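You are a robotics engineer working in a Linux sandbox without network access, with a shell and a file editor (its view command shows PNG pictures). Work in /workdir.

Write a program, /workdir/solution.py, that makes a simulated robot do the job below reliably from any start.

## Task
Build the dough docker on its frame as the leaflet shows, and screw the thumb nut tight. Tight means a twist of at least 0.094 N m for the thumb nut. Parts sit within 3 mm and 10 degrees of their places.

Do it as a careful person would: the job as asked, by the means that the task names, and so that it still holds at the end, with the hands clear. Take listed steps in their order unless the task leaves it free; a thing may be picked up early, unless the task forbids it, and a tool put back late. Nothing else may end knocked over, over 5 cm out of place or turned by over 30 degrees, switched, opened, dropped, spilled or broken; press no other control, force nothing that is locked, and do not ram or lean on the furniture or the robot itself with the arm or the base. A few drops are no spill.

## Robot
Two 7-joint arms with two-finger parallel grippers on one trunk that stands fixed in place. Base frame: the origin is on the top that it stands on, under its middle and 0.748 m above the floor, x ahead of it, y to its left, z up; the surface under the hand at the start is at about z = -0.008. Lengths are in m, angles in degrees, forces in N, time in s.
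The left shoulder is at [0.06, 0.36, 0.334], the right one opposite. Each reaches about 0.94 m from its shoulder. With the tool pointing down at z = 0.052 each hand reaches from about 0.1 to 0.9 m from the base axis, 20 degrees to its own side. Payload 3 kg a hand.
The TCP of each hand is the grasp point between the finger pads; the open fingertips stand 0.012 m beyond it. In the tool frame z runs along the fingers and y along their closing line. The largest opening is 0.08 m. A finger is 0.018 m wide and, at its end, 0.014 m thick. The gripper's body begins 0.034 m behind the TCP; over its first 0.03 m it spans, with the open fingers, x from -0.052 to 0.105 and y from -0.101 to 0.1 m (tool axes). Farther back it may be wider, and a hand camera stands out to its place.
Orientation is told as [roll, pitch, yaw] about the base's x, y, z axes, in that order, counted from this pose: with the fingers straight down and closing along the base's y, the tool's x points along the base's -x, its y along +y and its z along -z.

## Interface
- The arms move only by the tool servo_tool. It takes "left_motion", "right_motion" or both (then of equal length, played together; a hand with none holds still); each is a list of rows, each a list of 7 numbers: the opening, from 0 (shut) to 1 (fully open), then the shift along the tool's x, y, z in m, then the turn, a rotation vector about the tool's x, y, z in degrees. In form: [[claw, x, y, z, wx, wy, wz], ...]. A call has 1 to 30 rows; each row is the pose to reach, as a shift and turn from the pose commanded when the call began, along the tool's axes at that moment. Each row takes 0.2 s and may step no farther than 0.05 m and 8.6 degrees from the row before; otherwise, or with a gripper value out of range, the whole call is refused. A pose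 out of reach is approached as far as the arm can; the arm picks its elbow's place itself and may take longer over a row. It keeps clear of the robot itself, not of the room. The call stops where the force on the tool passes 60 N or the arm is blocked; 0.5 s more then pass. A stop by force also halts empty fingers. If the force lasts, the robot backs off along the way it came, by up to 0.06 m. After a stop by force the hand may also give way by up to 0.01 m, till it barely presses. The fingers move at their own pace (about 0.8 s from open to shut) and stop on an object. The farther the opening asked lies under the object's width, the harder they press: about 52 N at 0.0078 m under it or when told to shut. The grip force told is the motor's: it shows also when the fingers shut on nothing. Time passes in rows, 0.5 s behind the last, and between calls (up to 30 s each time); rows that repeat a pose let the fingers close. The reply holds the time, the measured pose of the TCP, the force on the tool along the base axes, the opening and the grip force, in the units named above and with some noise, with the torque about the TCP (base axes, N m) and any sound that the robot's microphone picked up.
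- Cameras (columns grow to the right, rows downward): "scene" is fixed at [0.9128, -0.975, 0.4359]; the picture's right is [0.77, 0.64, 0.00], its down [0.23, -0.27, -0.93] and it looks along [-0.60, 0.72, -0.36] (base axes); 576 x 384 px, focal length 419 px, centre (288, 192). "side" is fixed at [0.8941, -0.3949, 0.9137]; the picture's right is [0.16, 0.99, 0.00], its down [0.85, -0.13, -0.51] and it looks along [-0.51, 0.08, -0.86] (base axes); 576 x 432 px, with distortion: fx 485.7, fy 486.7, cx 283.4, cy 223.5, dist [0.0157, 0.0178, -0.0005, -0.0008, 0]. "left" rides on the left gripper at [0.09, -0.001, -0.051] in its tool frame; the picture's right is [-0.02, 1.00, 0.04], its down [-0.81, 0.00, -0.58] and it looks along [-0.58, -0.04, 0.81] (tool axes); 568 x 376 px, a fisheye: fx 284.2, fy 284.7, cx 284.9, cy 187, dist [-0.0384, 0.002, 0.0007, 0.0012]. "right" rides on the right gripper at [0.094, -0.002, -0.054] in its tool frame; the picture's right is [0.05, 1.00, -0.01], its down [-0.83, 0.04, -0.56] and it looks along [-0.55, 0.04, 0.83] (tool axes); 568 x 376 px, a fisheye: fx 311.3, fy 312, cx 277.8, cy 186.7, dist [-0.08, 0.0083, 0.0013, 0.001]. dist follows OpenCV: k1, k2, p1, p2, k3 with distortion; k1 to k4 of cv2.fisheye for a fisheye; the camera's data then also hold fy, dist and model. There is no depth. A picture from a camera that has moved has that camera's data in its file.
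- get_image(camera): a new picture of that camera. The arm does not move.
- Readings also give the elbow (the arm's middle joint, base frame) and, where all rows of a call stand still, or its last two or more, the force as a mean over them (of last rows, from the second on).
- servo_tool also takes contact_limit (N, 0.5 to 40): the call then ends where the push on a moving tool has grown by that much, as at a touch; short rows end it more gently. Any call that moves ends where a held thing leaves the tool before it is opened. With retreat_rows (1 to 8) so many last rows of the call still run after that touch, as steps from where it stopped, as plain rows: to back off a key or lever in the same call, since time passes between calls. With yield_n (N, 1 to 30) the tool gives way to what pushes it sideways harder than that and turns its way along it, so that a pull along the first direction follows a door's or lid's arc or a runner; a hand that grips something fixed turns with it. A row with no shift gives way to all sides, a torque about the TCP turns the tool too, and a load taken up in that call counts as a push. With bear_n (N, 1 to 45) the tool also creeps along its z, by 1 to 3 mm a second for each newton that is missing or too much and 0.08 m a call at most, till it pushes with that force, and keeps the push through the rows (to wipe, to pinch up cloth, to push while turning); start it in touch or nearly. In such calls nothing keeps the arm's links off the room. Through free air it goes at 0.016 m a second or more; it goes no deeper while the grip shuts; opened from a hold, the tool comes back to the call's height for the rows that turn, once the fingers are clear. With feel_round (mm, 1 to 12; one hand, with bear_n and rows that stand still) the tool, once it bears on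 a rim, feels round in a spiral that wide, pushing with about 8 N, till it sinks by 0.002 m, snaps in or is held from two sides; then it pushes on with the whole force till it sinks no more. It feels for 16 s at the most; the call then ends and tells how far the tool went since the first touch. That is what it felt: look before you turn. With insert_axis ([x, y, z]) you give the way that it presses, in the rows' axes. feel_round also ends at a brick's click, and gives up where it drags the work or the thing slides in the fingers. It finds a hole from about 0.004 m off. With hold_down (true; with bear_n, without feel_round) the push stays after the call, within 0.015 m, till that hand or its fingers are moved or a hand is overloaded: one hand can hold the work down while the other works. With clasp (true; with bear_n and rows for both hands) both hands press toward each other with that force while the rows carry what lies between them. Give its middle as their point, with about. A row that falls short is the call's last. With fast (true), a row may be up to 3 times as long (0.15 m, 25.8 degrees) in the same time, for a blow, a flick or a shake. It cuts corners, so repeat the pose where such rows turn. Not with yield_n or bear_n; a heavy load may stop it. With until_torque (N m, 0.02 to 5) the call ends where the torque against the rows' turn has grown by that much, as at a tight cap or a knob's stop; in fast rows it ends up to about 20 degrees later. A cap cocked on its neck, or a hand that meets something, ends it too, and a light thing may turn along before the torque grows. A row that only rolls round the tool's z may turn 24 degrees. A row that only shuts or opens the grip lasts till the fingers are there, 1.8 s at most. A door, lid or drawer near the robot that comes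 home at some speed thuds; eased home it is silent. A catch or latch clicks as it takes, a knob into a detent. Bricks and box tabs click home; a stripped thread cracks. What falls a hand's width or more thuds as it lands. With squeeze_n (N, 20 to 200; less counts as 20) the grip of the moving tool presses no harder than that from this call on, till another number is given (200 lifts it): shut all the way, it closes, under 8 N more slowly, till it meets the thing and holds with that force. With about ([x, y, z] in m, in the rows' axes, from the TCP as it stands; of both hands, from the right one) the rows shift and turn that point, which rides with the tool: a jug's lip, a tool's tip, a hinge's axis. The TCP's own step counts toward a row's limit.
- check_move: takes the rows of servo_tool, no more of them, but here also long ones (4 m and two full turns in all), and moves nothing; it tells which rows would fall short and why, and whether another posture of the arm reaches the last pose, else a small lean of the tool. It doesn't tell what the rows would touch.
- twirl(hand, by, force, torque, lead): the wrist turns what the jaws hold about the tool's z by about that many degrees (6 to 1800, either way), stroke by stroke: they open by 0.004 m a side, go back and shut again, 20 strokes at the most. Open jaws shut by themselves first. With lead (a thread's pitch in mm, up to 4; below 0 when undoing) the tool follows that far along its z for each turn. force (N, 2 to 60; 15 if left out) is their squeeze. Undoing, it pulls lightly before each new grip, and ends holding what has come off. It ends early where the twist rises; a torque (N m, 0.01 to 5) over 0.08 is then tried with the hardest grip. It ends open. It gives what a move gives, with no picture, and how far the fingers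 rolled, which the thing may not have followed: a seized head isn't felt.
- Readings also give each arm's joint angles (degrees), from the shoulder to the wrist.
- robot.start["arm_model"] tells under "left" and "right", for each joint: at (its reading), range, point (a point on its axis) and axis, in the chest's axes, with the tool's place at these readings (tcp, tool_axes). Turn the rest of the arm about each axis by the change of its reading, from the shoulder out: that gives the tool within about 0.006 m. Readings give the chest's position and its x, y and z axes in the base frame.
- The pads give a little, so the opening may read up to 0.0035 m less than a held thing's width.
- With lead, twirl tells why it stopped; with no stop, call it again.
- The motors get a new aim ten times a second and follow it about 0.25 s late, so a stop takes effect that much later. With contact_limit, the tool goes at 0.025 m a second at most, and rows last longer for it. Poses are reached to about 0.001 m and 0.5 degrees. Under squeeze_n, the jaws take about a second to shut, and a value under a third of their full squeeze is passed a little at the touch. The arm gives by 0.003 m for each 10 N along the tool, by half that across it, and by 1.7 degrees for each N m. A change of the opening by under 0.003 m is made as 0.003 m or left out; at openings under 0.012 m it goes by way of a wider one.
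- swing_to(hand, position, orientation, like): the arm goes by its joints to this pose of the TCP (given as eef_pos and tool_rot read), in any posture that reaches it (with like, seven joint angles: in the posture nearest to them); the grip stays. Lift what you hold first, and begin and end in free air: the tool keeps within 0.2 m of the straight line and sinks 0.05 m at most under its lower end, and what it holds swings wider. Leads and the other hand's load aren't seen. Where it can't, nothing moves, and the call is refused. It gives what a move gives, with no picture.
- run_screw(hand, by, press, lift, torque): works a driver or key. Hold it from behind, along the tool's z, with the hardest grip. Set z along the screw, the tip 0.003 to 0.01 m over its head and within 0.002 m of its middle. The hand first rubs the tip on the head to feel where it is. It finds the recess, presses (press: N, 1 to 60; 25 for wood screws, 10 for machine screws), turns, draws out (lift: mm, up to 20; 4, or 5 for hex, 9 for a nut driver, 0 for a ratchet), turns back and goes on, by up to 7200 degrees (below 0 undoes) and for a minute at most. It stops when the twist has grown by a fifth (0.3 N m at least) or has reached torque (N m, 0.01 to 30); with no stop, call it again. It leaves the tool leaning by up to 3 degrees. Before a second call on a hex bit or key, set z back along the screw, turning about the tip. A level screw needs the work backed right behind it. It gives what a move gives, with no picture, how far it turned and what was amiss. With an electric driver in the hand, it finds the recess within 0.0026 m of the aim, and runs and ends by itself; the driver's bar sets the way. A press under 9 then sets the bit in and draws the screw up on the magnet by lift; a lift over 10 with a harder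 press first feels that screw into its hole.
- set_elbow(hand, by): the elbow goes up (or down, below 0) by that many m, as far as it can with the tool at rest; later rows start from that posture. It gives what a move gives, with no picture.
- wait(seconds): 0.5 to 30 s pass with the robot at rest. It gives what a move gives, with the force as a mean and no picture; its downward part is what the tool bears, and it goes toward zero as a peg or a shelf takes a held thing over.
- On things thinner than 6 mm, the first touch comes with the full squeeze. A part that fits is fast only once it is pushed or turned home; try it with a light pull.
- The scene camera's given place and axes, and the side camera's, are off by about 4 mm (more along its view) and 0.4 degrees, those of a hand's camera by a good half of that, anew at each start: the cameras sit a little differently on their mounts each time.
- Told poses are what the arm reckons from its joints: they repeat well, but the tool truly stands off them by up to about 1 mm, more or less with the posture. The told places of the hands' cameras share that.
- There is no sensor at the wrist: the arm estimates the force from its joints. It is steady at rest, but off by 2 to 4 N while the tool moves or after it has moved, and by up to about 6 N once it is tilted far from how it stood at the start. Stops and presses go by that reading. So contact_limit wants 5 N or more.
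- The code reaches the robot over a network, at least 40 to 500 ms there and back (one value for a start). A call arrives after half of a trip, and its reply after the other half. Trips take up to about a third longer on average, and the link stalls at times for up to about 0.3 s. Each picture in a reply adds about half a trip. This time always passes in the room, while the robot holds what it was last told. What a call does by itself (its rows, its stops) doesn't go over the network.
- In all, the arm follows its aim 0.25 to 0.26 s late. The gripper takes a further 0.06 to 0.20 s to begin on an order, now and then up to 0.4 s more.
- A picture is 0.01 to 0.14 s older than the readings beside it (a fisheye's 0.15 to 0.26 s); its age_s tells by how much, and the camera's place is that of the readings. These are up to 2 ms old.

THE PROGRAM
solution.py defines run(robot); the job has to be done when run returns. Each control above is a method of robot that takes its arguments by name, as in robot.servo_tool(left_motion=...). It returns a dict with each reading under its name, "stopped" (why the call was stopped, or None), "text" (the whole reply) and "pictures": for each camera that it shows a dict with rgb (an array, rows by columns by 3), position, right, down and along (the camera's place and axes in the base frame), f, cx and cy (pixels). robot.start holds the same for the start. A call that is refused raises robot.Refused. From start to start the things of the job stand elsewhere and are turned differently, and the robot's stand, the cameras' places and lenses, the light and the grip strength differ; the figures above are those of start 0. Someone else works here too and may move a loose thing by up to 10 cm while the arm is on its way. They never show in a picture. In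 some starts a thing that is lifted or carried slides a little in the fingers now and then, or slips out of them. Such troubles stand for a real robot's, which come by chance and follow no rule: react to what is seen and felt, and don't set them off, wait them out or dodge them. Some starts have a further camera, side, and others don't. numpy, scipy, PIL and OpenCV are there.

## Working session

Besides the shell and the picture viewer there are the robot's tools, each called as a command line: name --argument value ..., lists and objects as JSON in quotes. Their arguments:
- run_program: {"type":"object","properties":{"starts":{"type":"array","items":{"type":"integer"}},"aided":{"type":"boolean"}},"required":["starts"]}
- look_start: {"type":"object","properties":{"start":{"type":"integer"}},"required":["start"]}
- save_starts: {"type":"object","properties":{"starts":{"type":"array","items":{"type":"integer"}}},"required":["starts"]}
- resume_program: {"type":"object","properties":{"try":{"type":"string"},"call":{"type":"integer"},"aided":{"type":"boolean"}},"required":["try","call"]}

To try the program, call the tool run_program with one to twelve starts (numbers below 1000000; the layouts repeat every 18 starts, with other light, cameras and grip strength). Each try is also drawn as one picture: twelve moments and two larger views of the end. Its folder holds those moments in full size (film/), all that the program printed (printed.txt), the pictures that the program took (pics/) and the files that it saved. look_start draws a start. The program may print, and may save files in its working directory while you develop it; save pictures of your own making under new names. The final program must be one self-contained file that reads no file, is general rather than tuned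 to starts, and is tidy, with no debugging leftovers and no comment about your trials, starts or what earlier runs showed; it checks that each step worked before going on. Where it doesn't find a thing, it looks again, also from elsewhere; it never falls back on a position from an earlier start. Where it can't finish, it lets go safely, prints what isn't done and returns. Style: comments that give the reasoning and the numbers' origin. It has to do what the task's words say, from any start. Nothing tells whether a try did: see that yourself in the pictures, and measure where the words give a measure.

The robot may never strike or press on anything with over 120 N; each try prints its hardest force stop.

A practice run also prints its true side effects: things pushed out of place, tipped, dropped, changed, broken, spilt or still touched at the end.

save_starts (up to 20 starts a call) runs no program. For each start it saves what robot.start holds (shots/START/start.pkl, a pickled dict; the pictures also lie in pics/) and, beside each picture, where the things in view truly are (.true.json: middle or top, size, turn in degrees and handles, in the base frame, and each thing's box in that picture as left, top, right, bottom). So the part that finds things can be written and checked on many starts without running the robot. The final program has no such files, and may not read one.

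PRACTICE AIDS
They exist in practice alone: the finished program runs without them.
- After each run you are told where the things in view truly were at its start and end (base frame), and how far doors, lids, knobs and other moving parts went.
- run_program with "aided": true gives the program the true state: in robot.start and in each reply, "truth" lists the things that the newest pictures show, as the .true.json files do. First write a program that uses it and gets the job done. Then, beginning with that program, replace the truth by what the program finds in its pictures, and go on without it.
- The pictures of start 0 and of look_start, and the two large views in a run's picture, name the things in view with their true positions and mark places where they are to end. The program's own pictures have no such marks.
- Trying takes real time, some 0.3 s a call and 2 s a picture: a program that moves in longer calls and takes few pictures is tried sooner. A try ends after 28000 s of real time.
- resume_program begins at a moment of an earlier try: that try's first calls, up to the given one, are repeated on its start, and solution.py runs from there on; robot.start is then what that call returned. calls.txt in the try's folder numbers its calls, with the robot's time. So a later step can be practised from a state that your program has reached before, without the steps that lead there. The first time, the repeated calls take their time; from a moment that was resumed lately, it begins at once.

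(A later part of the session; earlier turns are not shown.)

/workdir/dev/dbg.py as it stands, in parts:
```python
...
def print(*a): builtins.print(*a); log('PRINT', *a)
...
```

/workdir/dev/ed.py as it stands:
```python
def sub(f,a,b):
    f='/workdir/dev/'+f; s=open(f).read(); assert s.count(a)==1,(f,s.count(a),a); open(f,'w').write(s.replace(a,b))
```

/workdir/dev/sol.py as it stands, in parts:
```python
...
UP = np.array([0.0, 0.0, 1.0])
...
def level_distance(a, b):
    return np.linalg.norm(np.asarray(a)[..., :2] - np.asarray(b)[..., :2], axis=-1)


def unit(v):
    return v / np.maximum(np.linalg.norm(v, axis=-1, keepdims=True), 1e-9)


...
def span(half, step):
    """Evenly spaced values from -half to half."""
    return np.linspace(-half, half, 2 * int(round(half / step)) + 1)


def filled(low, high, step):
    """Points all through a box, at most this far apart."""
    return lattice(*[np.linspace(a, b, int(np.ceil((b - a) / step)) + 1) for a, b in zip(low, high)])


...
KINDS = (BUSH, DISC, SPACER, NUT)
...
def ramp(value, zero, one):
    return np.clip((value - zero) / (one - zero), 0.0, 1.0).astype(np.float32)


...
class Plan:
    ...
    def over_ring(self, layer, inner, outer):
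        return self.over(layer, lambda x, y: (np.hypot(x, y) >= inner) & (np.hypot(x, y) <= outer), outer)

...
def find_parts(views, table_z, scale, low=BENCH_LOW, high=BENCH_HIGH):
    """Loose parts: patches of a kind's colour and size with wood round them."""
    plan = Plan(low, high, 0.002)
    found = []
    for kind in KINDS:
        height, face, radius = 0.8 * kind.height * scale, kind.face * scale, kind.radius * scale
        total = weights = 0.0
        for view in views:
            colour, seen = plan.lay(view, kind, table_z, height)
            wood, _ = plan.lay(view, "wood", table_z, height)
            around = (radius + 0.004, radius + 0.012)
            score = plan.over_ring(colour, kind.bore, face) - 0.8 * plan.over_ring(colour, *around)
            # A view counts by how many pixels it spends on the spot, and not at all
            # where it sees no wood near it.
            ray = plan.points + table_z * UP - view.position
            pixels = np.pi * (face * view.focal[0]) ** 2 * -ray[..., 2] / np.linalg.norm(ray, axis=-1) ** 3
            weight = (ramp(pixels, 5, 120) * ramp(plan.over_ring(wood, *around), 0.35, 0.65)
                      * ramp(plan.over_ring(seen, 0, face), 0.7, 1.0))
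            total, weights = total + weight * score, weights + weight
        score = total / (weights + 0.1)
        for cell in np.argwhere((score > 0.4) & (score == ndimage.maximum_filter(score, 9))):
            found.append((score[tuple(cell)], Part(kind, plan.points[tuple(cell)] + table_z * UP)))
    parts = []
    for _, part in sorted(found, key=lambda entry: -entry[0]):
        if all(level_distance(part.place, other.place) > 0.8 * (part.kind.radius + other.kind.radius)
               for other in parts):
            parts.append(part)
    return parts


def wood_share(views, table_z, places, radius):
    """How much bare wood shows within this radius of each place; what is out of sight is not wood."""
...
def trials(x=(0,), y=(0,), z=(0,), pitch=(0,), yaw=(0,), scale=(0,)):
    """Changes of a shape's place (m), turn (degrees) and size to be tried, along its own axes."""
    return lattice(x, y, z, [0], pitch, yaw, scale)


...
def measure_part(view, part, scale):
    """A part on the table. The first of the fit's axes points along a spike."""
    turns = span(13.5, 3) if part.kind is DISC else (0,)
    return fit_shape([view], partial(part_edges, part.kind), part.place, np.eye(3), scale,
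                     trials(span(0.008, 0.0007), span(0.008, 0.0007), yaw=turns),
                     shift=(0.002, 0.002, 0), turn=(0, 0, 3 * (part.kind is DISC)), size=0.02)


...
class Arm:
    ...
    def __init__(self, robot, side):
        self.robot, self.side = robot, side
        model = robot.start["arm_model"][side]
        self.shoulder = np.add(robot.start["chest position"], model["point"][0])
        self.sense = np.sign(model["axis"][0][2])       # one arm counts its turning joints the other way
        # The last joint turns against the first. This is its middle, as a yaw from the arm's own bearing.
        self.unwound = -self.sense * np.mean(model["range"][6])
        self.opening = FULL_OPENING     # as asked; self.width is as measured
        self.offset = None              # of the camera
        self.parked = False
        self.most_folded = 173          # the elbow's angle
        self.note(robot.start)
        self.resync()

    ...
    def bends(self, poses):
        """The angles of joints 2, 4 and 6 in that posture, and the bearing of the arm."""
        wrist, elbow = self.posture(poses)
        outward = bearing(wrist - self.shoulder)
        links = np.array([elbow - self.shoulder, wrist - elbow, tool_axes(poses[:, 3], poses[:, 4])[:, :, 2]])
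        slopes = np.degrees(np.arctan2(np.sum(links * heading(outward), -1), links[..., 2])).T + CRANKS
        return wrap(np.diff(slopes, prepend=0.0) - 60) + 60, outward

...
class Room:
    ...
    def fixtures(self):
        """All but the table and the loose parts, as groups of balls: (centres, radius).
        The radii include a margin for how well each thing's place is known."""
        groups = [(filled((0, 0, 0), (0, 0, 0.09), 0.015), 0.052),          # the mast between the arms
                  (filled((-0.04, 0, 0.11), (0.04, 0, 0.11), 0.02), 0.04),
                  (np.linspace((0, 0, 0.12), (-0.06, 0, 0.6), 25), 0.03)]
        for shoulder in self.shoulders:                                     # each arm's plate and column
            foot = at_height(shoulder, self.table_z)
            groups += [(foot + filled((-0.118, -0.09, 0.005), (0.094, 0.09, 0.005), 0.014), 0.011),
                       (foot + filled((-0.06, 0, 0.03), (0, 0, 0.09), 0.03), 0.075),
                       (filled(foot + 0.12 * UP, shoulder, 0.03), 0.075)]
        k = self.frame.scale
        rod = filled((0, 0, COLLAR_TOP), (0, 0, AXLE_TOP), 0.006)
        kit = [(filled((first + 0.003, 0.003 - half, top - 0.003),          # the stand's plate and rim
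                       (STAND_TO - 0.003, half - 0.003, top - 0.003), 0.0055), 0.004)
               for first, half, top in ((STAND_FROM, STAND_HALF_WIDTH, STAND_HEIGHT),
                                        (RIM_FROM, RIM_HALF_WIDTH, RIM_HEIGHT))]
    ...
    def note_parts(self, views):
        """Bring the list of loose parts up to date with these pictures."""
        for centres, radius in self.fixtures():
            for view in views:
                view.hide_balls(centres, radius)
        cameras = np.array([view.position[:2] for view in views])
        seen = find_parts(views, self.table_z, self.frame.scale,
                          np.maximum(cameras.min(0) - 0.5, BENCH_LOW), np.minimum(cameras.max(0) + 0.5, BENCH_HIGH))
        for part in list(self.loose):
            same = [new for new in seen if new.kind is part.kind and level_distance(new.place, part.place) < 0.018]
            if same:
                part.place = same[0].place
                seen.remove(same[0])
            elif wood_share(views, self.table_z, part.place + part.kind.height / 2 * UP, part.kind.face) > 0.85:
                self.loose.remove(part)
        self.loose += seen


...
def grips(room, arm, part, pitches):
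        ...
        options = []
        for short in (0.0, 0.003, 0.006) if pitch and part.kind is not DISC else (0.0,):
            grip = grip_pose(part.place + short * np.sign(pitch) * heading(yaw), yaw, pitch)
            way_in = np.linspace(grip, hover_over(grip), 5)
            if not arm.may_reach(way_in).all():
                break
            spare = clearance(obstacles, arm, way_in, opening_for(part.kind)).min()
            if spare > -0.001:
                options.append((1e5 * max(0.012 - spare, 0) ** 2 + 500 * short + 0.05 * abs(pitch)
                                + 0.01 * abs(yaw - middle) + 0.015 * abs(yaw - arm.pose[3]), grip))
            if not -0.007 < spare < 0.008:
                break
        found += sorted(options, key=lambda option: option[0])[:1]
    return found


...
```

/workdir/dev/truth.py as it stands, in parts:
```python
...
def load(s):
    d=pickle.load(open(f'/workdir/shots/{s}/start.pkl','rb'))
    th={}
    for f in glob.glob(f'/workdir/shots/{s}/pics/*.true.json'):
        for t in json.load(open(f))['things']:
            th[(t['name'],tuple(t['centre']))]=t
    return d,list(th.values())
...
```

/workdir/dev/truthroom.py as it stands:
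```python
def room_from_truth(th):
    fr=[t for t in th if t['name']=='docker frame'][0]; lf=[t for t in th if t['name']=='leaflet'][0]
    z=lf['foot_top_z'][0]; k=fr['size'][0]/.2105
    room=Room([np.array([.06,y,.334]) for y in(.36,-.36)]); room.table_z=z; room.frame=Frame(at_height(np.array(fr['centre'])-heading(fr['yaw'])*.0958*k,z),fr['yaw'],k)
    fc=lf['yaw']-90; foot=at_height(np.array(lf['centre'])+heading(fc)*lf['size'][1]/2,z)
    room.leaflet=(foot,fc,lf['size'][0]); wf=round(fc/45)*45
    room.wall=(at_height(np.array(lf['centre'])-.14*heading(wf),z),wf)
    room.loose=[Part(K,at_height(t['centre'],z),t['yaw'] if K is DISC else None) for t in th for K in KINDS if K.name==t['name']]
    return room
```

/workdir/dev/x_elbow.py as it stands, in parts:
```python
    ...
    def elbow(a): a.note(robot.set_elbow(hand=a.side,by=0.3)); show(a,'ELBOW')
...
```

```bash
cd /workdir/dev; cat src/80_job.py; cat dbg.py; cat build.py
```

```text
# ---------------------------------------------------------------------------
# The job
# ---------------------------------------------------------------------------

SQUEEZE = 30        # N: holds any of these light parts, and is kind to the spikes
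TOUCH = 6           # N: just over what the force reading wanders by while the arm moves


@dataclass
class Hold:
    """A part in a hand."""
    arm: Arm
    kind: Kind
    foot: np.ndarray    # the middle of its foot, in the tool frame
    pitch: float        # the hand's lean at which the part is level


class Builder:
    def __init__(self, robot):
        self.robot = robot
        self.arms = [Arm(robot, side) for side in ("left", "right")]
        self.room = Room([arm.shoulder for arm in self.arms])
        self.overview = []      # the survey's pictures
        self.held = None
        self.active = None      # the arm that moved last
        self.knocks = 0

    # Getting about

    def go(self, arm, *poses, **options):
        """A move through free air."""
        if arm.move(*poses, **options):
            return
        if self.held and not self.still_held():
            raise Retry(f"a {self.held.kind.name} slipped out of the fingers")
        self.knocks += arm.stopped is not None
        if self.knocks > 2:
            raise GiveUp("the arms keep meeting something that the cameras do not show")
        raise Retry(f"the {arm.side} hand did not get through")

    def follow(self, arm, way):
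        """Go along a route, in stretches short enough to keep the elbow in its place."""
        if len(way) > 1:
            steps = steps_between([arm.pose, *way[:-1]], 0.044, 7.9)
            for stretch in np.array_split(steps, -(-len(steps) // 12)):
                self.go(arm, *stretch)
                if abs(arm.pose[4]) < 1 and arm.pose[2] > self.room.table_z + CARRY - 0.01:
                    arm.straighten()
        self.go(arm, way[-1])

    def park(self, arm):
        """Draw an arm up and in, over the other's way. It keeps its bearing, away from the wall."""
        for turn in (0, 20, -20, 40, -40):
            place = arm.shoulder + 0.3 * heading(bearing(arm.tcp - arm.shoulder) + turn)
            for way in routes(self.room, arm, pose_at(at_height(place, 0.62), arm.easy_yaw(place))):
                if arm.can_follow(way):
                    self.follow(arm, way)
                    arm.parked = True
                    return
        raise Retry(f"the {arm.side} arm could not make room")

    def travel(self, arm, goal, then=(), without=None):
        """Take a hand to a pose, if there is a way there and on through the poses in `then`."""
        for way in islice(routes(self.room, arm, goal, without), 2):
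            for other in self.arms:
                if other is not arm and not other.parked:
                    self.park(other)
            if arm.can_follow([*way, *then]):
                arm.parked, self.active = False, arm
                self.follow(arm, way)
                return True
        return False

    def axle_yaw(self, arm):
        """The yaw at which an arm works at the axle, or None if that is out of its reach.
        A disc held between two spikes then has one spike along the handle, as in the leaflet."""
        frame = self.room.frame
        if not 0.27 < level_distance(frame.foot, arm.shoulder) < 0.74:
            return None
        middle = arm.easy_yaw(frame.foot)
        return middle + wrap(frame.yaw + 15 - middle, 30)

    # Looking

    def survey(self):
        """Find the frame, the leaflet, the wall and the parts. Nothing is known of the room
        yet, so the hands only turn on the spot, high over the table where they begin."""
        room = self.room
        views = [View(picture) for name, picture in self.robot.start["pictures"].items()
                 if name in ("scene", "side")]
        for arm in self.arms:
            shots = [(self.robot.start["pictures"][arm.side], arm.tcp, arm.tool)]
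            # A hand that begins far out may be near a wall; the way in along its own arm is free.
            # The nearer in it is, the higher it goes, so that the arm is not folded up.
            reach = min(level_distance(arm.tcp, arm.shoulder), 0.38)
            place = at_height(arm.shoulder + reach * heading(bearing(arm.tcp - arm.shoulder)), 0.79 - reach)
            arm.move(pose_at(place, arm.pose[3]))
            for turn in np.sign(arm.unwound) * np.array([-120, -40, 40, 120]):
                arm.move(pose_at(place, arm.easy_yaw(place) + turn))
                arm.straighten()
                shots.append((arm.picture(), arm.tcp, arm.tool))
            arm.offset = camera_offset(shots[::-1])
            views += [hand_view(*shot, FULL_OPENING, arm.offset) for shot in shots]
        room.frame = find_frame(views, room.table_z)
        if room.frame is None:
            raise GiveUp("the frame was not found")
        self.arms.sort(key=lambda arm: level_distance(arm.shoulder, room.frame.foot))
        room.leaflet = find_leaflet(views, room.table_z)
        room.wall = room.leaflet and find_wall(views, room.table_z, room.leaflet)
        for arm in self.arms:
            # A tightly folded arm throws its elbow out sideways by up to 0.3 m.
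            if room.wall and (arm.shoulder - room.wall[0]) @ heading(room.wall[1]) < 0.5:
                arm.most_folded = 145
        self.overview = views + self.study_frame()
        room.note_parts(self.overview)

    def study_frame(self):
        """Pass over the frame with the nearer hand and measure it. Gives the pictures."""
        room, frame = self.room, self.room.frame
        arm = self.arms[0]
        views = []
        for along in (0.21, 0.09, -0.02):
            place = frame.foot + along * heading(frame.yaw) + CARRY * UP
            middle = arm.easy_yaw(frame.foot + 0.1 * heading(frame.yaw))
            if self.travel(arm, pose_at(place, middle + wrap(frame.yaw + 90 - middle, 180))):
                views.append(arm.look())
        fit = measure_frame(views, frame)
        room.frame = Frame(fit.place, bearing(fit.axes[:, 0]), fit.scale, fit.place + fit.scale * AXLE_TOP * UP)
        room.table_z = fit.place[2]
        return views

    def search(self, kind):
        """Look over the table, from where the hand is outward, till a part of this kind shows."""
        room, frame = self.room, self.room.frame
        spots = placed(lattice(0.09 + span(0.5, 0.25), span(0.5, 0.25), [0]), frame.foot, frame.yaw)
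        spots = spots[wood_share(self.overview, room.table_z, spots, 0.1) > 0.2]
        spots = spots[np.argsort(level_distance(spots, self.active.tcp))]
        # Each round looks from another side, since the stand may hide a part.
        for turn in (0, 110, -110):
            for spot in [at_height(self.active.tcp, room.table_z), *spots]:
                for arm in self.arms:
                    yaw = arm.easy_yaw(spot) + turn
                    if self.travel(arm, pose_at(spot + (CARRY + 0.03) * UP - 0.08 * heading(yaw), yaw)):
                        room.note_parts([arm.look()])
                        break
                if any(part.kind is kind for part in room.loose):
                    return
        raise GiveUp(f"no {kind.name} was found")

    # Picking up and setting down

    def reach(self, part):
        """Bring a hand over a part. Gives the arm and the pose in which it is to grip."""
        options = []
        for arm in self.arms:
            for cost, grip in grips(self.room, arm, part, (0, *LEANS)):
                # It costs to set the part down again, to change arms and to use the far one.
                detour = grip[4] != 0 or self.axle_yaw(arm) is None
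                cost += 7 * detour + 6 * (arm is not self.active) + 4 * (arm is not self.arms[0])
                options.append((cost, arm, grip))
        for _, arm, grip in sorted(options, key=lambda option: option[0]):
            arm.opening = opening_for(part.kind)
            if self.travel(arm, hover_over(grip), [grip], part):
                return arm, grip
        raise Retry(f"no hand can get at a {part.kind.name}")

    def touch_down(self, arm, grip):
        """Lower the hand along its fingers till it touches the table. True if that was where expected."""
        above = pose_at(grip[:3] + 0.004 * UP, *grip[3:])
        if arm.move(above, step=0.005, contact_limit=TOUCH + 2):
            arm.move(pose_at(grip[:3] - 0.01 * UP, *grip[3:]), step=0.001, contact_limit=TOUCH)
        return abs(arm.tcp[2] + 0.001 - grip[2]) < 0.006

    def pick(self, part):
        room, kind = self.room, part.kind
        part.failures += 1
        seen_by = seen_from = None
        for _ in range(4):
            arm, grip = self.reach(part)
            if (arm is seen_by and np.linalg.norm(arm.pose[:3] - seen_from[:3]) < 0.02
                    and np.abs(arm.pose[3:] - seen_from[3:]).max() < 35):
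                break
            # The part may have been moved while the hand was on its way.
            view = arm.look()
            room.note_parts([view])
            if part not in room.loose:
                raise Retry(f"a {kind.name} is no longer where it was")
            fit = measure_part(view, part, room.frame.scale)
            if fit.share < 0.25:
                room.loose.remove(part)
                raise Retry(f"what looked like a {kind.name} has another outline")
            part.place, part.spikes = fit.place, bearing(fit.axes[:, 0]) if kind is DISC else None
            seen_by, seen_from = arm, arm.pose
        else:
            raise Retry(f"no grip on a {kind.name} could be settled on")
        arm.resync()
        if not self.touch_down(arm, grip):
            arm.move(hover_over(grip))
            raise Retry(f"the fingers did not get down beside a {kind.name}")
        # The table's true height here tells how far along the camera's ray the part lies.
        lower = grip[2] - 0.001 - arm.tcp[2]
        ray = part.place + kind.height / 2 * UP - view.position
        place = part.place - lower * ray / ray[2]
        arm.move(pose_at(grip[:3] + place - part.place, *grip[3:]))
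        arm.set_fingers(0.0, squeeze_n=SQUEEZE)
        foot = (place - arm.tcp) @ arm.tool * [1, 0, 1]       # the pads have centred it
        self.held = Hold(arm, kind, foot, grip[4])
        if not self.still_held():
            self.let_go()
            arm.move(hover_over(grip))
            raise Retry(f"the fingers did not close on a {kind.name} as they should")
        room.loose.remove(part)
        room.set_table(place[2])
        self.go(arm, hover_over(grip), step=0.02)

    def still_held(self):
        """Whether the fingers stand at the part's width. The pads give by up to 3.5 mm."""
        kind, scale = self.held.kind, self.room.frame.scale
        return scale * kind.gripped - 0.004 < self.held.arm.width < 2 * scale * kind.radius + 0.002

    def let_go(self):
        self.held.arm.set_fingers(opening_for(self.held.kind))
        self.held = None

    def free_spots(self, near):
        """Places on the open table from which a part can be taken upright to the axle, nearest first."""
        room, frame = self.room, self.room.frame
        spots = placed(lattice(0.09 + span(0.4, 0.02), span(0.3, 0.02), [0]), frame.foot, frame.yaw)
        centres, radii = room.obstacles()
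        # Low things only have to clear the fingers, tall ones the whole hand.
        wanted = radii + np.where(centres[:, 2] + radii < room.table_z + 0.03, 0.05, 0.125)
        good = (cdist(spots[:, :2], centres[:, :2]) > wanted).all(1)
        good &= wood_share(self.overview, room.table_z, spots, 0.06) > 0.75
        good &= np.abs(level_distance(spots, self.arms[0].shoulder) - 0.52) < 0.19
        return spots[good][np.argsort(level_distance(spots[good], near))]

    def set_down(self):
        """Put the held part on the open table. Gives it as a loose part."""
        room, held, arm = self.room, self.held, self.held.arm
        for spot in self.free_spots(arm.tcp)[:120:3]:
            part = Part(held.kind, spot)
            options = sorted(grips(room, arm, part, [held.pitch]), key=lambda option: option[0])
            for _, grip in options[:2]:
                if not self.travel(arm, hover_over(grip), [grip]):
                    continue
                if self.touch_down(arm, pose_at(grip[:3] + 0.001 * UP, *grip[3:])):
                    arm.move(pose_at(arm.tcp + 0.001 * UP, *grip[3:]))
                    part.place = at_height(arm.tcp + arm.tool @ held.foot, room.table_z)
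                    self.let_go()
                    room.loose.append(part)
                self.go(arm, hover_over(grip))
                if self.held is None:
                    return part
                break
        raise Retry("there is no room to set a part down")

    # Building

    def line_up(self):
        """Bring the held part just over the axle's tip. Gives the pose at which its foot meets the tip."""
        room, frame, held, arm = self.room, self.room.frame, self.held, self.held.arm
        yaw = self.axle_yaw(arm)
        # From 45 mm up and 35 mm to either side, the camera sees the tip past the part.
        over = pose_at(frame.tip + 0.045 * UP, yaw)
        first, second = sorted((shifted(over, [0, side * 0.035, 0]) for side in (-1, 1)),
                               key=lambda pose: level_distance(pose, arm.pose))
        if not self.travel(arm, first, [second]):
            raise Retry(f"the {arm.side} hand has no way to the axle")
        views = [arm.look()]
        self.go(arm, second)
        views.append(arm.look())
        tip = measure_tip(views, frame, frame.tip[2] - room.stack_top())
        if tip.share < 0.3:
            raise Retry("the axle's tip was not seen")
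        frame.tip = tip.place
        part = measure_held(views[1], held.kind, held.foot, frame.scale)
        foot = (part.place - arm.tcp) @ arm.tool
        meeting = pose_at(frame.tip - tool_axes(yaw) @ foot, yaw)
        self.go(arm, pose_at(at_height(meeting, over[2]), yaw), shifted(meeting, [0, 0, -0.008]), step=0.015)
        arm.resync()
        return meeting

    def thread(self):
        """Put the held part on the axle, as far down as the palm allows, and let it slide home."""
        room, frame, kind, arm = self.room, self.room.frame, self.held.kind, self.held.arm
        meeting = self.line_up()
        if not arm.move(shifted(meeting, [0, 0, 0.005]), step=0.0012, contact_limit=TOUCH):
            arm.move(shifted(meeting, [0, 0, -0.03]))
            raise Retry(f"a {kind.name} did not find the axle")
        depth = min(0.038, frame.tip[2] - room.stack_top() - 0.001)
        arm.move(shifted(meeting, [0, 0, depth]), step=0.004, contact_limit=TOUCH)
        self.let_go()
        foot_z = room.stack_top()
        room.stacked.append(kind)
        self.go(arm, shifted(meeting, [0, 0, -0.025]), step=0.02)
        fit = measure_stacked(arm.look(), kind, frame, foot_z)

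    def screw_on(self):
        arm = self.held.arm
        meeting = self.line_up()
        arm.move(shifted(meeting, [0, 0, 0.008]), step=0.001, contact_limit=TOUCH)
        arm.look()
        for _ in range(3):
            reply = arm.note(self.robot.twirl(hand=arm.side, by=1800, force=20, torque=0.13, lead=1.25))
            arm.resync()
            arm.look()
            if reply["stopped"]:
                break
        self.let_go()
        self.room.stacked.append(NUT)
        self.go(arm, pose_at(arm.tcp + 0.06 * UP, arm.pose[3]))
        arm.look()

    def add(self, kind):
        """One step of the leaflet."""
        room = self.room
        count = len(room.stacked)
        wanted = None
        for _ in range(25):
            try:
                if self.held is None:
                    # Parts beside the axle go first: the growing stack would shut them in.
                    parts = [part for part in room.loose if part.kind is kind or not part.failures
                             and level_distance(part.place, room.frame.foot) < 0.07]
                    if not any(part.kind is kind for part in parts):
                        self.search(kind)
                        continue
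                    self.pick(wanted if wanted in parts else min(
                        parts, key=lambda part: (part.failures, level_distance(part.place, room.frame.foot))))
                held = self.held
                if held.kind is not kind or held.pitch or self.axle_yaw(held.arm) is None:
                    wanted = self.set_down()
                elif kind is NUT:
                    self.screw_on()
                else:
                    self.thread()
            except Retry as why:
                print(f"Trying again: {why}.")
                wanted = None
                if self.held and not self.still_held():
                    self.let_go()
            if len(room.stacked) > count:
                return
        raise GiveUp(f"a {kind.name} could not be fitted")

    def build(self):
        self.survey()
        for kind in STACK + [NUT]:
            self.add(kind)


def run(robot):
    builder = Builder(robot)
    try:
        builder.build()
    except GiveUp as why:
        print(f"Not done: {why}.")
# ---- dev only: logging ----
import pickle, time, traceback, builtins
np.set_printoptions(precision=1, suppress=True, linewidth=200)
LOG = open('log.txt', 'w'); REC = []; STATE = {'truth': None, 'n': 0, 't': 0, 'calls': 0}
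def log(*a): builtins.print('[%d %.0f]' % (STATE['calls'], STATE['t']), *a, file=LOG, flush=True)
def print(*a): builtins.print(*a); log('PRINT', *a)
def mm(v): return np.asarray(v) * 1e3
class Spy:
    def __init__(s, r): s.r = r; s.start = r.start; s.Refused = r.Refused
    def __getattr__(s, name):
        f = getattr(s.r, name)
        def g(**k):
            try: o = f(**k)
            except s.Refused as e: log('  REFUSED', name, str(e)[:300]); STATE['calls'] += 1; raise
            STATE['calls'] += 1; STATE['t'] = o.get('t', STATE['t'])
            if name == 'get_image': STATE['truth'] = o.get('truth')
            if name == 'check_move':
                if 'every row' not in o['text']: log('  check', o['text'][:230].replace('\n', ' '))
            elif name != 'get_image':
                extra = [l for l in o['text'].split('\n') if l and not l.startswith(('left', 'right', 'chest', 't:'))]
                side = k.get('hand') or ('left' if 'left_motion' in k else 'right')
                opts = {a: b for a, b in k.items() if 'motion' not in a}
                sh = np.array([.06, .36 * (1 if side == 'left' else -1), .334]); e = abs((np.array(o[side + '_elbow']) - sh) @ heading(bearing(np.array(o[side + '_eef_pos']) - .207 * tool_axes(*o[side + '_tool_rot'][::-1])[:, 2] - sh) + 90))
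                STATE['elbow'] = max(STATE.get('elbow', (0,)), (round(float(e), 3), STATE['calls']))
                if e > .08: log('  ELBOW', side, round(e, 3), o[side + '_joint angles'])
                if name == 'swing_to' and not o['stopped']: log('  swing' + ('' if abs(o[side + '_joint angles'][2]) < 5 else ' BAD %s %s' % (o[side + '_joint angles'], np.array(k['like']))))
                elif o['stopped'] or name != 'servo_tool' or any('heard' in l for l in extra) or 'bear_n' in k:
                    log(' ', name, opts, mm(o[side + '_eef_pos']), 'F', o[side + '_force'], 'T', o[side + '_ft_torque'], 'w', o[side + '_grip_width'], 'touch' if 'as much as was asked' in str(o['stopped']) else ' | '.join(extra)[:400])
            return o
        return g
_View = View.__init__
def _vi(s, picture, tcp=None, tool=None):
    _View(s, picture, tcp, tool); s.picture = picture; s.truth = STATE['truth']; s.opening = s.offset = None; s.call = STATE['calls']
View.__init__ = _vi
_hv = hand_view
def hand_view(picture, tcp, tool, opening, offset):
    v = _hv(picture, tcp, tool, opening, offset); v.opening = opening; v.offset = offset; return v
def pack(a):
    if isinstance(a, View): return ('VIEW', a.picture, a.tcp, a.tool, a.opening, a.offset, a.truth, a.call)
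    if isinstance(a, list): return [pack(b) for b in a]
    if isinstance(a, Kind): return ('KIND', a.name)
    if isinstance(a, (Part, Frame, Fit)): return (type(a).__name__, {k: pack(v) for k, v in vars(a).items()})
    return a
def near_truth(view, name, place):
    ts = [t for t in view.truth or [] if t['name'] == name]
    return min(ts, key=lambda t: np.linalg.norm(np.array(t['centre']) - place)) if ts else None
def spy_fn(name):
    f = globals()[name]
    def g(*a):
        rec = pack(list(a)); r = f(*a); REC.append((name, rec, pack(r)))
        v = a[0][-1] if isinstance(a[0], list) else a[0]; more = ''
        if name in ('measure_part', 'measure_held', 'measure_stacked'):
            kind = a[1].kind if name == 'measure_part' else a[1]; t = near_truth(v, kind.name, r.place + kind.height / 2 * UP); more = kind.name
            if t: more += ' true-fit %s tilt %s' % (mm(at_height(t['centre'], t['foot_top_z'][0]) - r.place), t['tilt']) + (' dyaw %.1f' % wrap(t['yaw'] - bearing(r.axes[:, 0]) + 15 * (name == 'measure_held'), 30) if kind is DISC else '')
        if name == 'measure_held': more += ' exp %s got %s rot %s' % (mm(a[2]), mm((r.place - v.tcp) @ v.tool), Rotation.from_matrix((v.tool @ TOOL_DOWN).T @ r.axes).as_rotvec(degrees=True))
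        if name == 'measure_stacked': more += ' dz %.1f yaw %.1f' % (mm(r.place[2] - a[3]), wrap(bearing(r.axes[:, 0]) - a[2].yaw, 30))
        if name in ('measure_frame', 'measure_tip'):
            t = near_truth(v, 'docker frame', r.place)
            if t:
                k = t['size'][0] / .2105; more = 'true-fit %s k %.3f dyaw %.1f tilt %s' % (mm(at_height(np.array(t['centre']) - heading(t['yaw']) * .0958 * k, t['foot_top_z'][1] - (name == 'measure_frame') * .176 * k) - r.place), k, wrap(t['yaw'] - bearing(r.axes[:, 0])) * (name == 'measure_frame'), t['tilt'])
        log(name[8:], mm(r.place), 'k %.3f share %.2f' % (r.scale, r.share), more)
        return r
    globals()[name] = g
for _n in [n for n in list(globals()) if n.startswith('measure_')]: spy_fn(_n)
_np = Room.note_parts
def _note(s, views, *a):
    before = list(s.loose); REC.append(('note_parts', pack([views, s.frame, before, s.stacked]), (s.table_z, s.leaflet, s.wall))); r = _np(s, views, *a)
    for p in s.loose:
        if p not in before:
            ts = [t for t in (near_truth(v, p.kind.name, p.place) for v in views) if t]
            e = min([level_distance(t['centre'], p.place) for t in ts], default=9)
            if before or e > .01: log('  new', p.kind.name, mm(p.place[:2]), 'err %.0f' % mm(e))
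    for p in before:
        if p not in s.loose: log('  gone', p.kind.name, mm(p.place[:2]))
    if not before: log('  parts', [sum(p.kind is k for p in s.loose) for k in KINDS])
    return r
Room.note_parts = _note
_reach = Builder.reach
def _r(s, part):
    arm, grip = _reach(s, part)
    log('reach', part.kind.name, arm.side, mm(grip[:3]), grip[3:], 'spare %.1f' % mm(clearance(s.room.obstacles(part), arm, np.linspace(grip, hover_over(grip), 5), opening_for(part.kind)).min()))
    return arm, grip
Builder.reach = _r
_mv = Arm.move
def _m(s, *p, **k):
    r = _mv(s, *p, **k); e = s.tcp - p[-1][:3]
    if not s.stopped and (not r or np.linalg.norm(e) > .002): log('  SHORT', r, mm(e), s.joints)
    return r
Arm.move = _m
_add = Builder.add
def _a(s, kind):
    log('ADD', len(s.room.stacked), kind.name)
    st = dict(vars(s)); st.pop('robot'); st['overview'] = [pack(v) for v in s.overview]
    rs = [a.robot for a in s.arms]
    for a in s.arms: a.robot = None
    STATES[STATE['calls']] = dumps(st)
    for a, r in zip(s.arms, rs): a.robot = r
    return _add(s, kind)
Builder.add = _a
STATES = {}
import io
class P(pickle.Pickler):
    def persistent_id(s, o):
        if isinstance(o, Kind): return ('K', o.name)
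        if isinstance(o, type) and o.__name__ in ('Arm', 'Room', 'Part', 'Frame', 'Hold', 'Fit'): return ('C', o.__name__)
        if isinstance(o, list) and o and isinstance(o[0], tuple) and o[0][0:1] == ('VIEW',): STATES['overview'] = o; return ('O', '')
def dumps(o):
    b = io.BytesIO(); P(b).dump(o); return b.getvalue()
_run = run
def run(robot):
    t0 = time.time()
    try: _run(Spy(robot))
    except Exception: log(traceback.format_exc()); raise
    finally:
        pickle.dump(REC, open('rec.pkl', 'wb')); pickle.dump(STATES, open('states.pkl', 'wb')); log('worst elbow', STATE.get('elbow')); log('END real %.0f cpu %.0f' % (time.time() - t0, time.process_time()))
import glob,sys
src=''.join(open(f).read() for f in sorted(glob.glob('/workdir/dev/src/*.py'))).rstrip()+'\n'
open('/workdir/dev/sol.py','w').write(src)
if len(sys.argv)>1:
    extra='' if sys.argv[1]=='final' else '\n\n'+''.join(open('/workdir/dev/'+f).read() for f in sys.argv[1:])
    open('/workdir/solution.py','w').write(src+extra)
```

View /workdir/start0/pics/000_side.png

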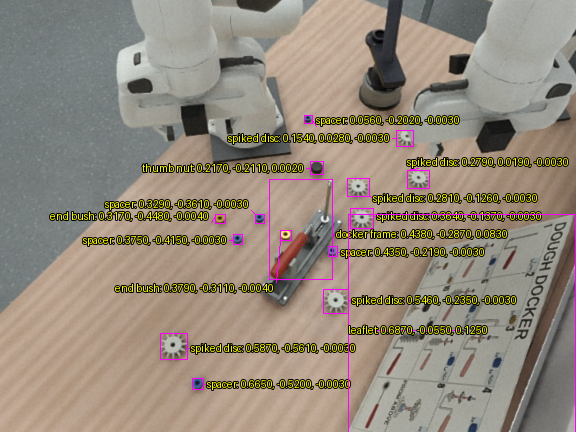

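```bash
cd /workdir/dev; cat rec.py t_parts.py t_plan3.py; ls /workdir/runs; ls /workdir/runs/013*; grep -v "^\[[0-9 ]*\]   swing$" /workdir/runs/013*/log.txt | tail -32 | cut -c1-420
```

```text
from sol import *; import pickle
np.set_printoptions(precision=1, suppress=True, linewidth=200)
def unpack(a):
    if isinstance(a,list): return [unpack(b) for b in a]
    if isinstance(a,tuple) and isinstance(a[0],str):
        if a[0]=='VIEW':
            _,pic,tcp,tool,op,off,truth,call=a
            v=View(pic) if op is None else hand_view(pic,tcp,tool,op,off)
            v.truth=truth; v.call=call; v.rgb=np.asarray(pic['rgb']); v.picture=pic; v.opening=op; v.offset=off; return v
        if a[0]=='KIND': return [k for k in KINDS if k.name==a[1]][0]
        cls=globals()[a[0]]; o=cls.__new__(cls); o.__dict__.update({k:unpack(v) for k,v in a[1].items()}); return o
    return a
def records(run,name=None):
    import glob
    for r in pickle.load(open(glob.glob(f'/workdir/runs/{run}*/rec.pkl')[0],'rb')):
        if name in(None,r[0]): yield r[0],unpack(r[1]),unpack(r[2])
def thing(v,name,near=None):
    ts=[t for t in v.truth or [] if t['name']==name]
    return ts and (ts[0] if near is None else min(ts,key=lambda t:np.linalg.norm(np.array(t['centre'])-near)))
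def crop(v,centre,half,zoom,edges=(),rot=True):
    u=v.project(centre); M=np.array([[zoom,0,(half-u[0])*zoom],[0,zoom,(half-u[1])*zoom]],float)
    im=cv2.warpAffine(v.rgb[:,:,::-1].copy(),M,(2*half*zoom,2*half*zoom),flags=cv2.INTER_CUBIC)
    for e,c in zip(edges,[(0,255,0),(0,0,255),(255,0,255)]):
        for p in v.project(e[:,0] if e.ndim==3 else e): cv2.circle(im,tuple(np.round(M@[*p,1]).astype(int)),1,c,-1)
    return cv2.rotate(im,cv2.ROTATE_180) if rot else im
def posed(fit,fn,v): return fit.place+fit.scale*fn((v.position-fit.place)@fit.axes/fit.scale)@fit.axes.T
def true_frame(v):
    t=thing(v,'docker frame'); k=t['size'][0]/.2105
    return at_height(np.array(t['centre'])-heading(t['yaw'])*.0958*k,t['foot_top_z'][1]),k,t['yaw']
R14=['014_start%d'%s for s in(18,19,20,21,22,23,24,25,26,29,30,31)]
from rec import *; from truth import load; from show import grid; import sys
ims=[]
for r in (sys.argv[1:] or R14+['013_start9','011_start10']):
    _,(views,frame,before,stacked),(z,lf,wall)=next(records(r,'note_parts')); s=int(r.split('start')[1]); th=load(s%18)[1]
    room=Room([np.array([.06,y,.334]) for y in(.36,-.36)]); room.table_z,room.leaflet,room.wall,room.frame=z,lf,wall,frame
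    views=[v for v in views if v.tcp is not None or v.dist is None]
    room.note_parts(views); out=[]; errs=[]
    for p in room.loose:
        e=min(level_distance(t['centre'],p.place) for t in th if t['name']==p.kind.name)
        if e>.02:
            out.append(('ghost',p.kind.name,p.place[:2]*1e3)); vs=sorted([v for v in views if v.read(v.log,p.place)[1]],key=lambda v:-v.read(v.maps[p.kind],p.place+.008*UP)[0]); ims.append(crop(vs[0],p.place,40,3,[p.place[None]],vs[0].tcp is not None))
        else: errs.append(e)
    for t in th:
        if t['name'] in[k.name for k in KINDS] and not any(p.kind.name==t['name'] and level_distance(t['centre'],p.place)<.02 for p in room.loose):
            c=at_height(t['centre'],z+.005); out.append(('missed',t['name'],c[:2]*1e3)); vs=sorted([v for v in views if sample(np.ones_like(v.valid),v.project(c))>.9],key=lambda v:np.linalg.norm(v.position-c)); ims.append(crop(vs[0],c,40,3,[c[None]],vs[0].tcp is not None))
    print(r,'max err %.0f'%(max(errs)*1e3),out)
if ims: grid(ims,6)
from sol import *; from truth import *; import sys,time
exec(open('truthroom.py').read())
class Rb: pass
for s in range(18):
    d,th=load(s if s!=1 else 19); r=Rb(); r.start=d; room=room_from_truth(th); arms=[Arm(r,x) for x in('left','right')]
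    arms.sort(key=lambda a:level_distance(a.shoulder,room.frame.foot)); out=[]
    for p in room.loose:
        res=[]
        for a in arms:
            g=grips(room,a,p,[0]) or grips(room,a,p,LEANS)
            res.append('-' if not g else '%d/%.0f'%(min(g,key=lambda e:e[0])[1][4],min(c for c,_ in g)))
            if res[0].startswith('0') and int(res[0][2:])<12: break
        else: out.append((*res,[round(float(level_distance(p.place,a.shoulder)),2) for a in arms],p.kind.name[-4:]))
    rs=[level_distance(p.place,arms[0].shoulder) for p in room.loose]
    print(s,arms[0].side,[round(float(level_distance(a.shoulder,room.frame.foot)),2) for a in arms],'wall',[round(float((a.shoulder-room.wall[0])@heading(room.wall[1])),2) for a in arms],'r %.2f-%.2f'%(min(rs),max(rs)),out)
002_start0
004_start0
005_start10
006_start10
007_start10
008_start54
008_start55
008_start56
008_start57
008_start58
008_start59
008_start60
008_start61
008_start62
010_start10
011_start10
012_start7
013_start9
014_start18
014_start19
014_start20
014_start21
014_start22
014_start23
014_start24
014_start25
014_start26
014_start29
014_start30
014_start31
calls.txt
film
film.png
log.txt
pics
printed.txt
rec.pkl
solution.py
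states.pkl
[402 715] reach spiked disc right [ 691.  -559.2    3.8] [-42.7   0. ] spare 7.0
[404 721]   servo_tool {'contact_limit': 6} [ 691.1 -559.5    2.6] F [0.5, -1.3, 2.1] T [0.01, 0.11, 0.11] w 0.0664 touch
[416 738] tip [ 441.1 -219.9  158.9] k 0.961 share 0.51 true-fit [-0.5 -1.9  8.1] k 0.998 dyaw -0.0 tilt 1
[416 738] held [ 410.7 -202.8  191.8] k 0.959 share 0.49 spiked disc true-fit [0.3 0.8 0.2] tilt 0 dyaw -0.2 exp [ 0.2  0.  12.9] got [ 1.5 -0.2 12.9] rot [-0.3  0.3 -0.2]
[418 743]   servo_tool {'contact_limit': 6} [ 441.8 -218.9  178.3] F [-0.3, 0.0, 3.2] T [-0.14, 0.05, 0.09] w 0.0496 touch
[419 744] PRINT Trying again: a spiked disc did not find the axle.
[424 748] tip [ 440.4 -220.6  160. ] k 0.961 share 0.52 true-fit [ 0.1 -1.2  7. ] k 0.998 dyaw -0.0 tilt 1
[424 748] held [ 469.2 -240.6  190.4] k 0.959 share 0.49 spiked disc true-fit [ 0.8  0.6 -0.4] tilt 0 dyaw -0.3 exp [ 0.2  0.  12.9] got [ 1.2 -0.1 12.9] rot [0.1 0.6 0. ]
[427 756]   servo_tool {'contact_limit': 6} [ 441.  -220.1  147.7] F [-0.4, -2.1, 3.7] T [0.11, 0.09, 0.18] w 0.0496 touch
[430 759] stacked [ 440.7 -221.6  135.4] k 0.961 share 0.52 spiked disc true-fit [ 0.3  0.6 -1.4] tilt 1 dyaw 0.2 dz 5.3 yaw -0.4
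[430 759] ADD 12 end bush
[433 765] reach end bush right [ 652.1 -344.     3.6] [41.2  0. ] spare 11.8
[434 765] part [ 651.5 -343.2   -9.8] k 0.991 share 0.84 end bush true-fit [-0.5  0.2  0.8] tilt 0
[436 768] reach end bush right [ 651.5 -343.2    3.6] [41.2  0. ] spare 10.8
[438 774]   servo_tool {'contact_limit': 6} [ 651.2 -343.     2.9] F [0.7, -0.3, 2.0] T [-0.23, 0.01, 0.27] w 0.036 touch
[447 786] tip [ 439.8 -220.5  160.6] k 0.961 share 0.50 true-fit [ 0.8 -1.3  6.4] k 0.998 dyaw -0.0 tilt 1
[447 786] held [ 411.  -202.8  192.3] k 0.974 share 0.64 end bush true-fit [ 1.   0.8 -0.3] tilt 0 exp [-0.2 -0.  13.1] got [ 0.4 -0.5 13.1] rot [-0.6 -0.3  0. ]
[450 794]   servo_tool {'contact_limit': 6} [ 440.  -220.   158.5] F [1.3, -2.4, 3.6] T [0.08, 0.11, 0.15] w 0.0212 touch
[453 797] stacked [ 439.6 -221.3  146.8] k 0.961 share 0.73 end bush true-fit [ 1.4  1.3 -1.8] tilt 1 dz 5.9 yaw 0.0
[453 797] ADD 13 thumb nut
[456 802] reach thumb nut right [ 458.  -408.     3.9] [56.2  0. ] spare 15.0
[457 802] part [ 457.9 -408.    -9.5] k 0.978 share 0.64 thumb nut true-fit [-0.9 -0.   0.5] tilt 0
[459 805] reach thumb nut right [ 457.9 -408.     3.9] [56.2  0. ] spare 15.0
[461 811]   servo_tool {'contact_limit': 6} [ 458.9 -408.     2.7] F [-0.3, -1.3, 2.7] T [-0.12, -0.23, 0.12] w 0.044 touch
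[470 823] tip [ 441.1 -220.3  161. ] k 0.961 share 0.67 true-fit [-0.5 -1.5  6. ] k 0.998 dyaw -0.0 tilt 1
[470 823] held [ 410.4 -201.7  192.3] k 0.968 share 0.55 thumb nut true-fit [-0.4 -0.3  0.7] tilt 0 exp [ 0.4 -0.  13.6] got [ 0.6 -0.1 13.6] rot [-0.3 -0.5  0. ]
[472 828]   servo_tool {'contact_limit': 6} [ 441.8 -219.7  178.3] F [0.4, -1.1, 2.9] T [-0.03, 0.0, 0.3] w 0.0292 touch
[474 897]   twirl {'hand': 'right', 'by': 1800, 'force': 20, 'torque': 0.13, 'lead': 1.25} [ 437.9 -218.1  174.5] F [-0.3, -1.5, 2.0] T [0.13, -0.25, 0.05] w 0.0456 fingers rolled: 1040.0 | strokes: 7
[476 961]   twirl {'hand': 'right', 'by': 1800, 'force': 20, 'torque': 0.13, 'lead': 1.25} [ 437.4 -219.3  169.5] F [0.2, 0.2, 0.4] T [-0.06, -0.09, 0.08] w 0.0448 fingers rolled: 900.0 | strokes: 6
[478 988]   twirl {'hand': 'right', 'by': 1800, 'force': 20, 'torque': 0.13, 'lead': 1.25} [ 437.6 -218.1  169. ] F [0.3, -0.7, 2.0] T [-0.08, -0.08, 0.06] w 0.0448 fingers rolled: 91.0 | strokes: 3 | stopped: the twist at the wrist rose to the torque asked for
[482 991] worst elbow (0.281, 155)
[482 991] END real 1860 cpu 55
```

```bash
cd /workdir/dev; cat ed.py; python3 - <<'E'
from ed import sub
# fold limit
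sub('src/60_arm.py',"self.most_folded = 173          # the elbow's angle","self.most_folded = 180          # the elbow's angle")
sub('src/70_room.py',"""                options.append((1e5 * max(0.012 - spare, 0) ** 2 + 500 * short + 0.05 * abs(pitch)
                                + 0.01 * abs(yaw - middle) + 0.015 * abs(yaw - arm.pose[3]), grip))""",
"""                _, elbow, wrist = arm.bends(way_in)[0].T
                strain = max(elbow.max() - 170, 0) + max(-15 - wrist.min(), 0)      # near the joints' stops
                options.append((1e5 * max(0.012 - spare, 0) ** 2 + 500 * short + 0.05 * abs(pitch) + 3 * strain
                                + 0.01 * abs(yaw - middle) + 0.015 * abs(yaw - arm.pose[3]), grip))""")
sub('src/70_room.py',"filled((-0.118, -0.09, 0.005), (0.094, 0.09, 0.005), 0.014)","filled((-0.15, -0.09, 0.005), (0.094, 0.09, 0.005), 0.014)")
sub('src/40_find.py',"""            # A view counts by how many pixels it spends on the spot, and not at all
            # where it sees no wood near it.
            ray = plan.points + table_z * UP - view.position
            pixels = np.pi * (face * view.focal[0]) ** 2 * -ray[..., 2] / np.linalg.norm(ray, axis=-1) ** 3
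            weight = (ramp(pixels, 5, 120) * ramp(plan.over_ring(wood, *around), 0.35, 0.65)
                      * ramp(plan.over_ring(seen, 0, face), 0.7, 1.0))""",
"""            # A view counts by how many pixels it spends on the spot, and not at all
            # where it only grazes the spot or sees no wood near it.
            ray = view.position - plan.points - table_z * UP
            steepness = unit(ray)[..., 2]
            pixels = np.pi * (face * view.focal[0]) ** 2 * steepness / np.sum(ray ** 2, -1)
            weight = (ramp(pixels, 5, 120) * ramp(steepness, 0.33, 0.45)
                      * ramp(plan.over_ring(wood, *around), 0.35, 0.65)
                      * ramp(plan.over_ring(seen, 0, face), 0.7, 1.0))""")
sub('src/70_room.py',"""        for part in list(self.loose):
            same = [new for new in seen if new.kind is part.kind and level_distance(new.place, part.place) < 0.018]
            if same:
                part.place = same[0].place
                seen.remove(same[0])
            elif wood_share(views, self.table_z, part.place + part.kind.height / 2 * UP, part.kind.face) > 0.85:
                self.loose.remove(part)
        self.loose += seen
""","""        unseen = list(self.loose)
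        pairs = [(level_distance(part.place, new.place), part, new) for part in unseen for new in seen]
        for distance, part, new in sorted(pairs, key=lambda pair: pair[0]):
            if part.kind is new.kind and distance < part.kind.radius + 0.012 and part in unseen and new in seen:
                part.place = new.place
                unseen.remove(part)
                seen.remove(new)
        for part in unseen:     # it is gone if bare wood shows in its place
            if wood_share(views, self.table_z, part.place + part.kind.height / 2 * UP, part.kind.face) > 0.85:
                self.loose.remove(part)
        self.loose += seen
""")
sub('src/50_measure.py',"trials(span(0.008, 0.0007), span(0.008, 0.0007), yaw=turns)","trials(span(0.011, 0.0008), span(0.011, 0.0008), yaw=turns)")
E
python3 build.py; time python3 t_parts.py 2>&1 | cut -c1-250; python3 - <<'E'
import sys; sys.path.insert(0,'/workdir/dev')
from sol import *; from truth import *
for s in range(18):
    d,th=load(s if s!=1 else 19); f=[t for t in th if t['name']=='docker frame'][0]
    P=np.array([t['centre'] for t in th if t['name'] in [k.name for k in KINDS]]); print(s,round(level_distance(P,f['centre']).max(),2),end='; ')
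print(d['arm_model']['right']['range'])
E
```

```text
def sub(f,a,b):
    f='/workdir/dev/'+f; s=open(f).read(); assert s.count(a)==1,(f,s.count(a),a); open(f,'w').write(s.replace(a,b))
014_start18 max err 4 []
014_start19 max err 3 []
014_start20 max err 3 []
014_start21 max err 5 []
014_start22 max err 5 [('ghost', 'spiked disc', array([-134., -216.])), ('missed', 'thumb nut', array([ 306., -232.]))]
014_start23 max err 3 [('ghost', 'spiked disc', array([424. , 882.9])), ('ghost', 'spiked disc', array([  70. , -645.1]))]
014_start24 max err 4 []
014_start25 max err 2 []
014_start26 max err 4 [('ghost', 'spiked disc', array([612. , 884.3]))]
014_start29 max err 10 [('ghost', 'spiked disc', array([ 600., -884.])), ('ghost', 'spiked disc', array([ 94., 584.]))]
014_start30 max err 5 []
014_start31 max err 2 []
013_start9 max err 4 [('ghost', 'spiked disc', array([ 436., -884.]))]
011_start10 max err 3 []
0 0.42; 1 0.5; 2 0.45; 3 0.43; 4 0.36; 5 0.41; 6 0.4; 7 0.42; 8 0.44; 9 0.44; 10 0.38; 11 0.4; 12 0.42; 13 0.41; 14 0.36; 15 0.4; 16 0.46; 17 0.34; [[-164.0, 164.0], [-99.0, 99.0], [-164.0, 164.0], [6.0, 174.0], [-164.0, 164.0], [-33.0, 179.0], [-209.0, 119.0]]
real	1m37.216s
user	1m37.785s
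sys	0m2.656s
```

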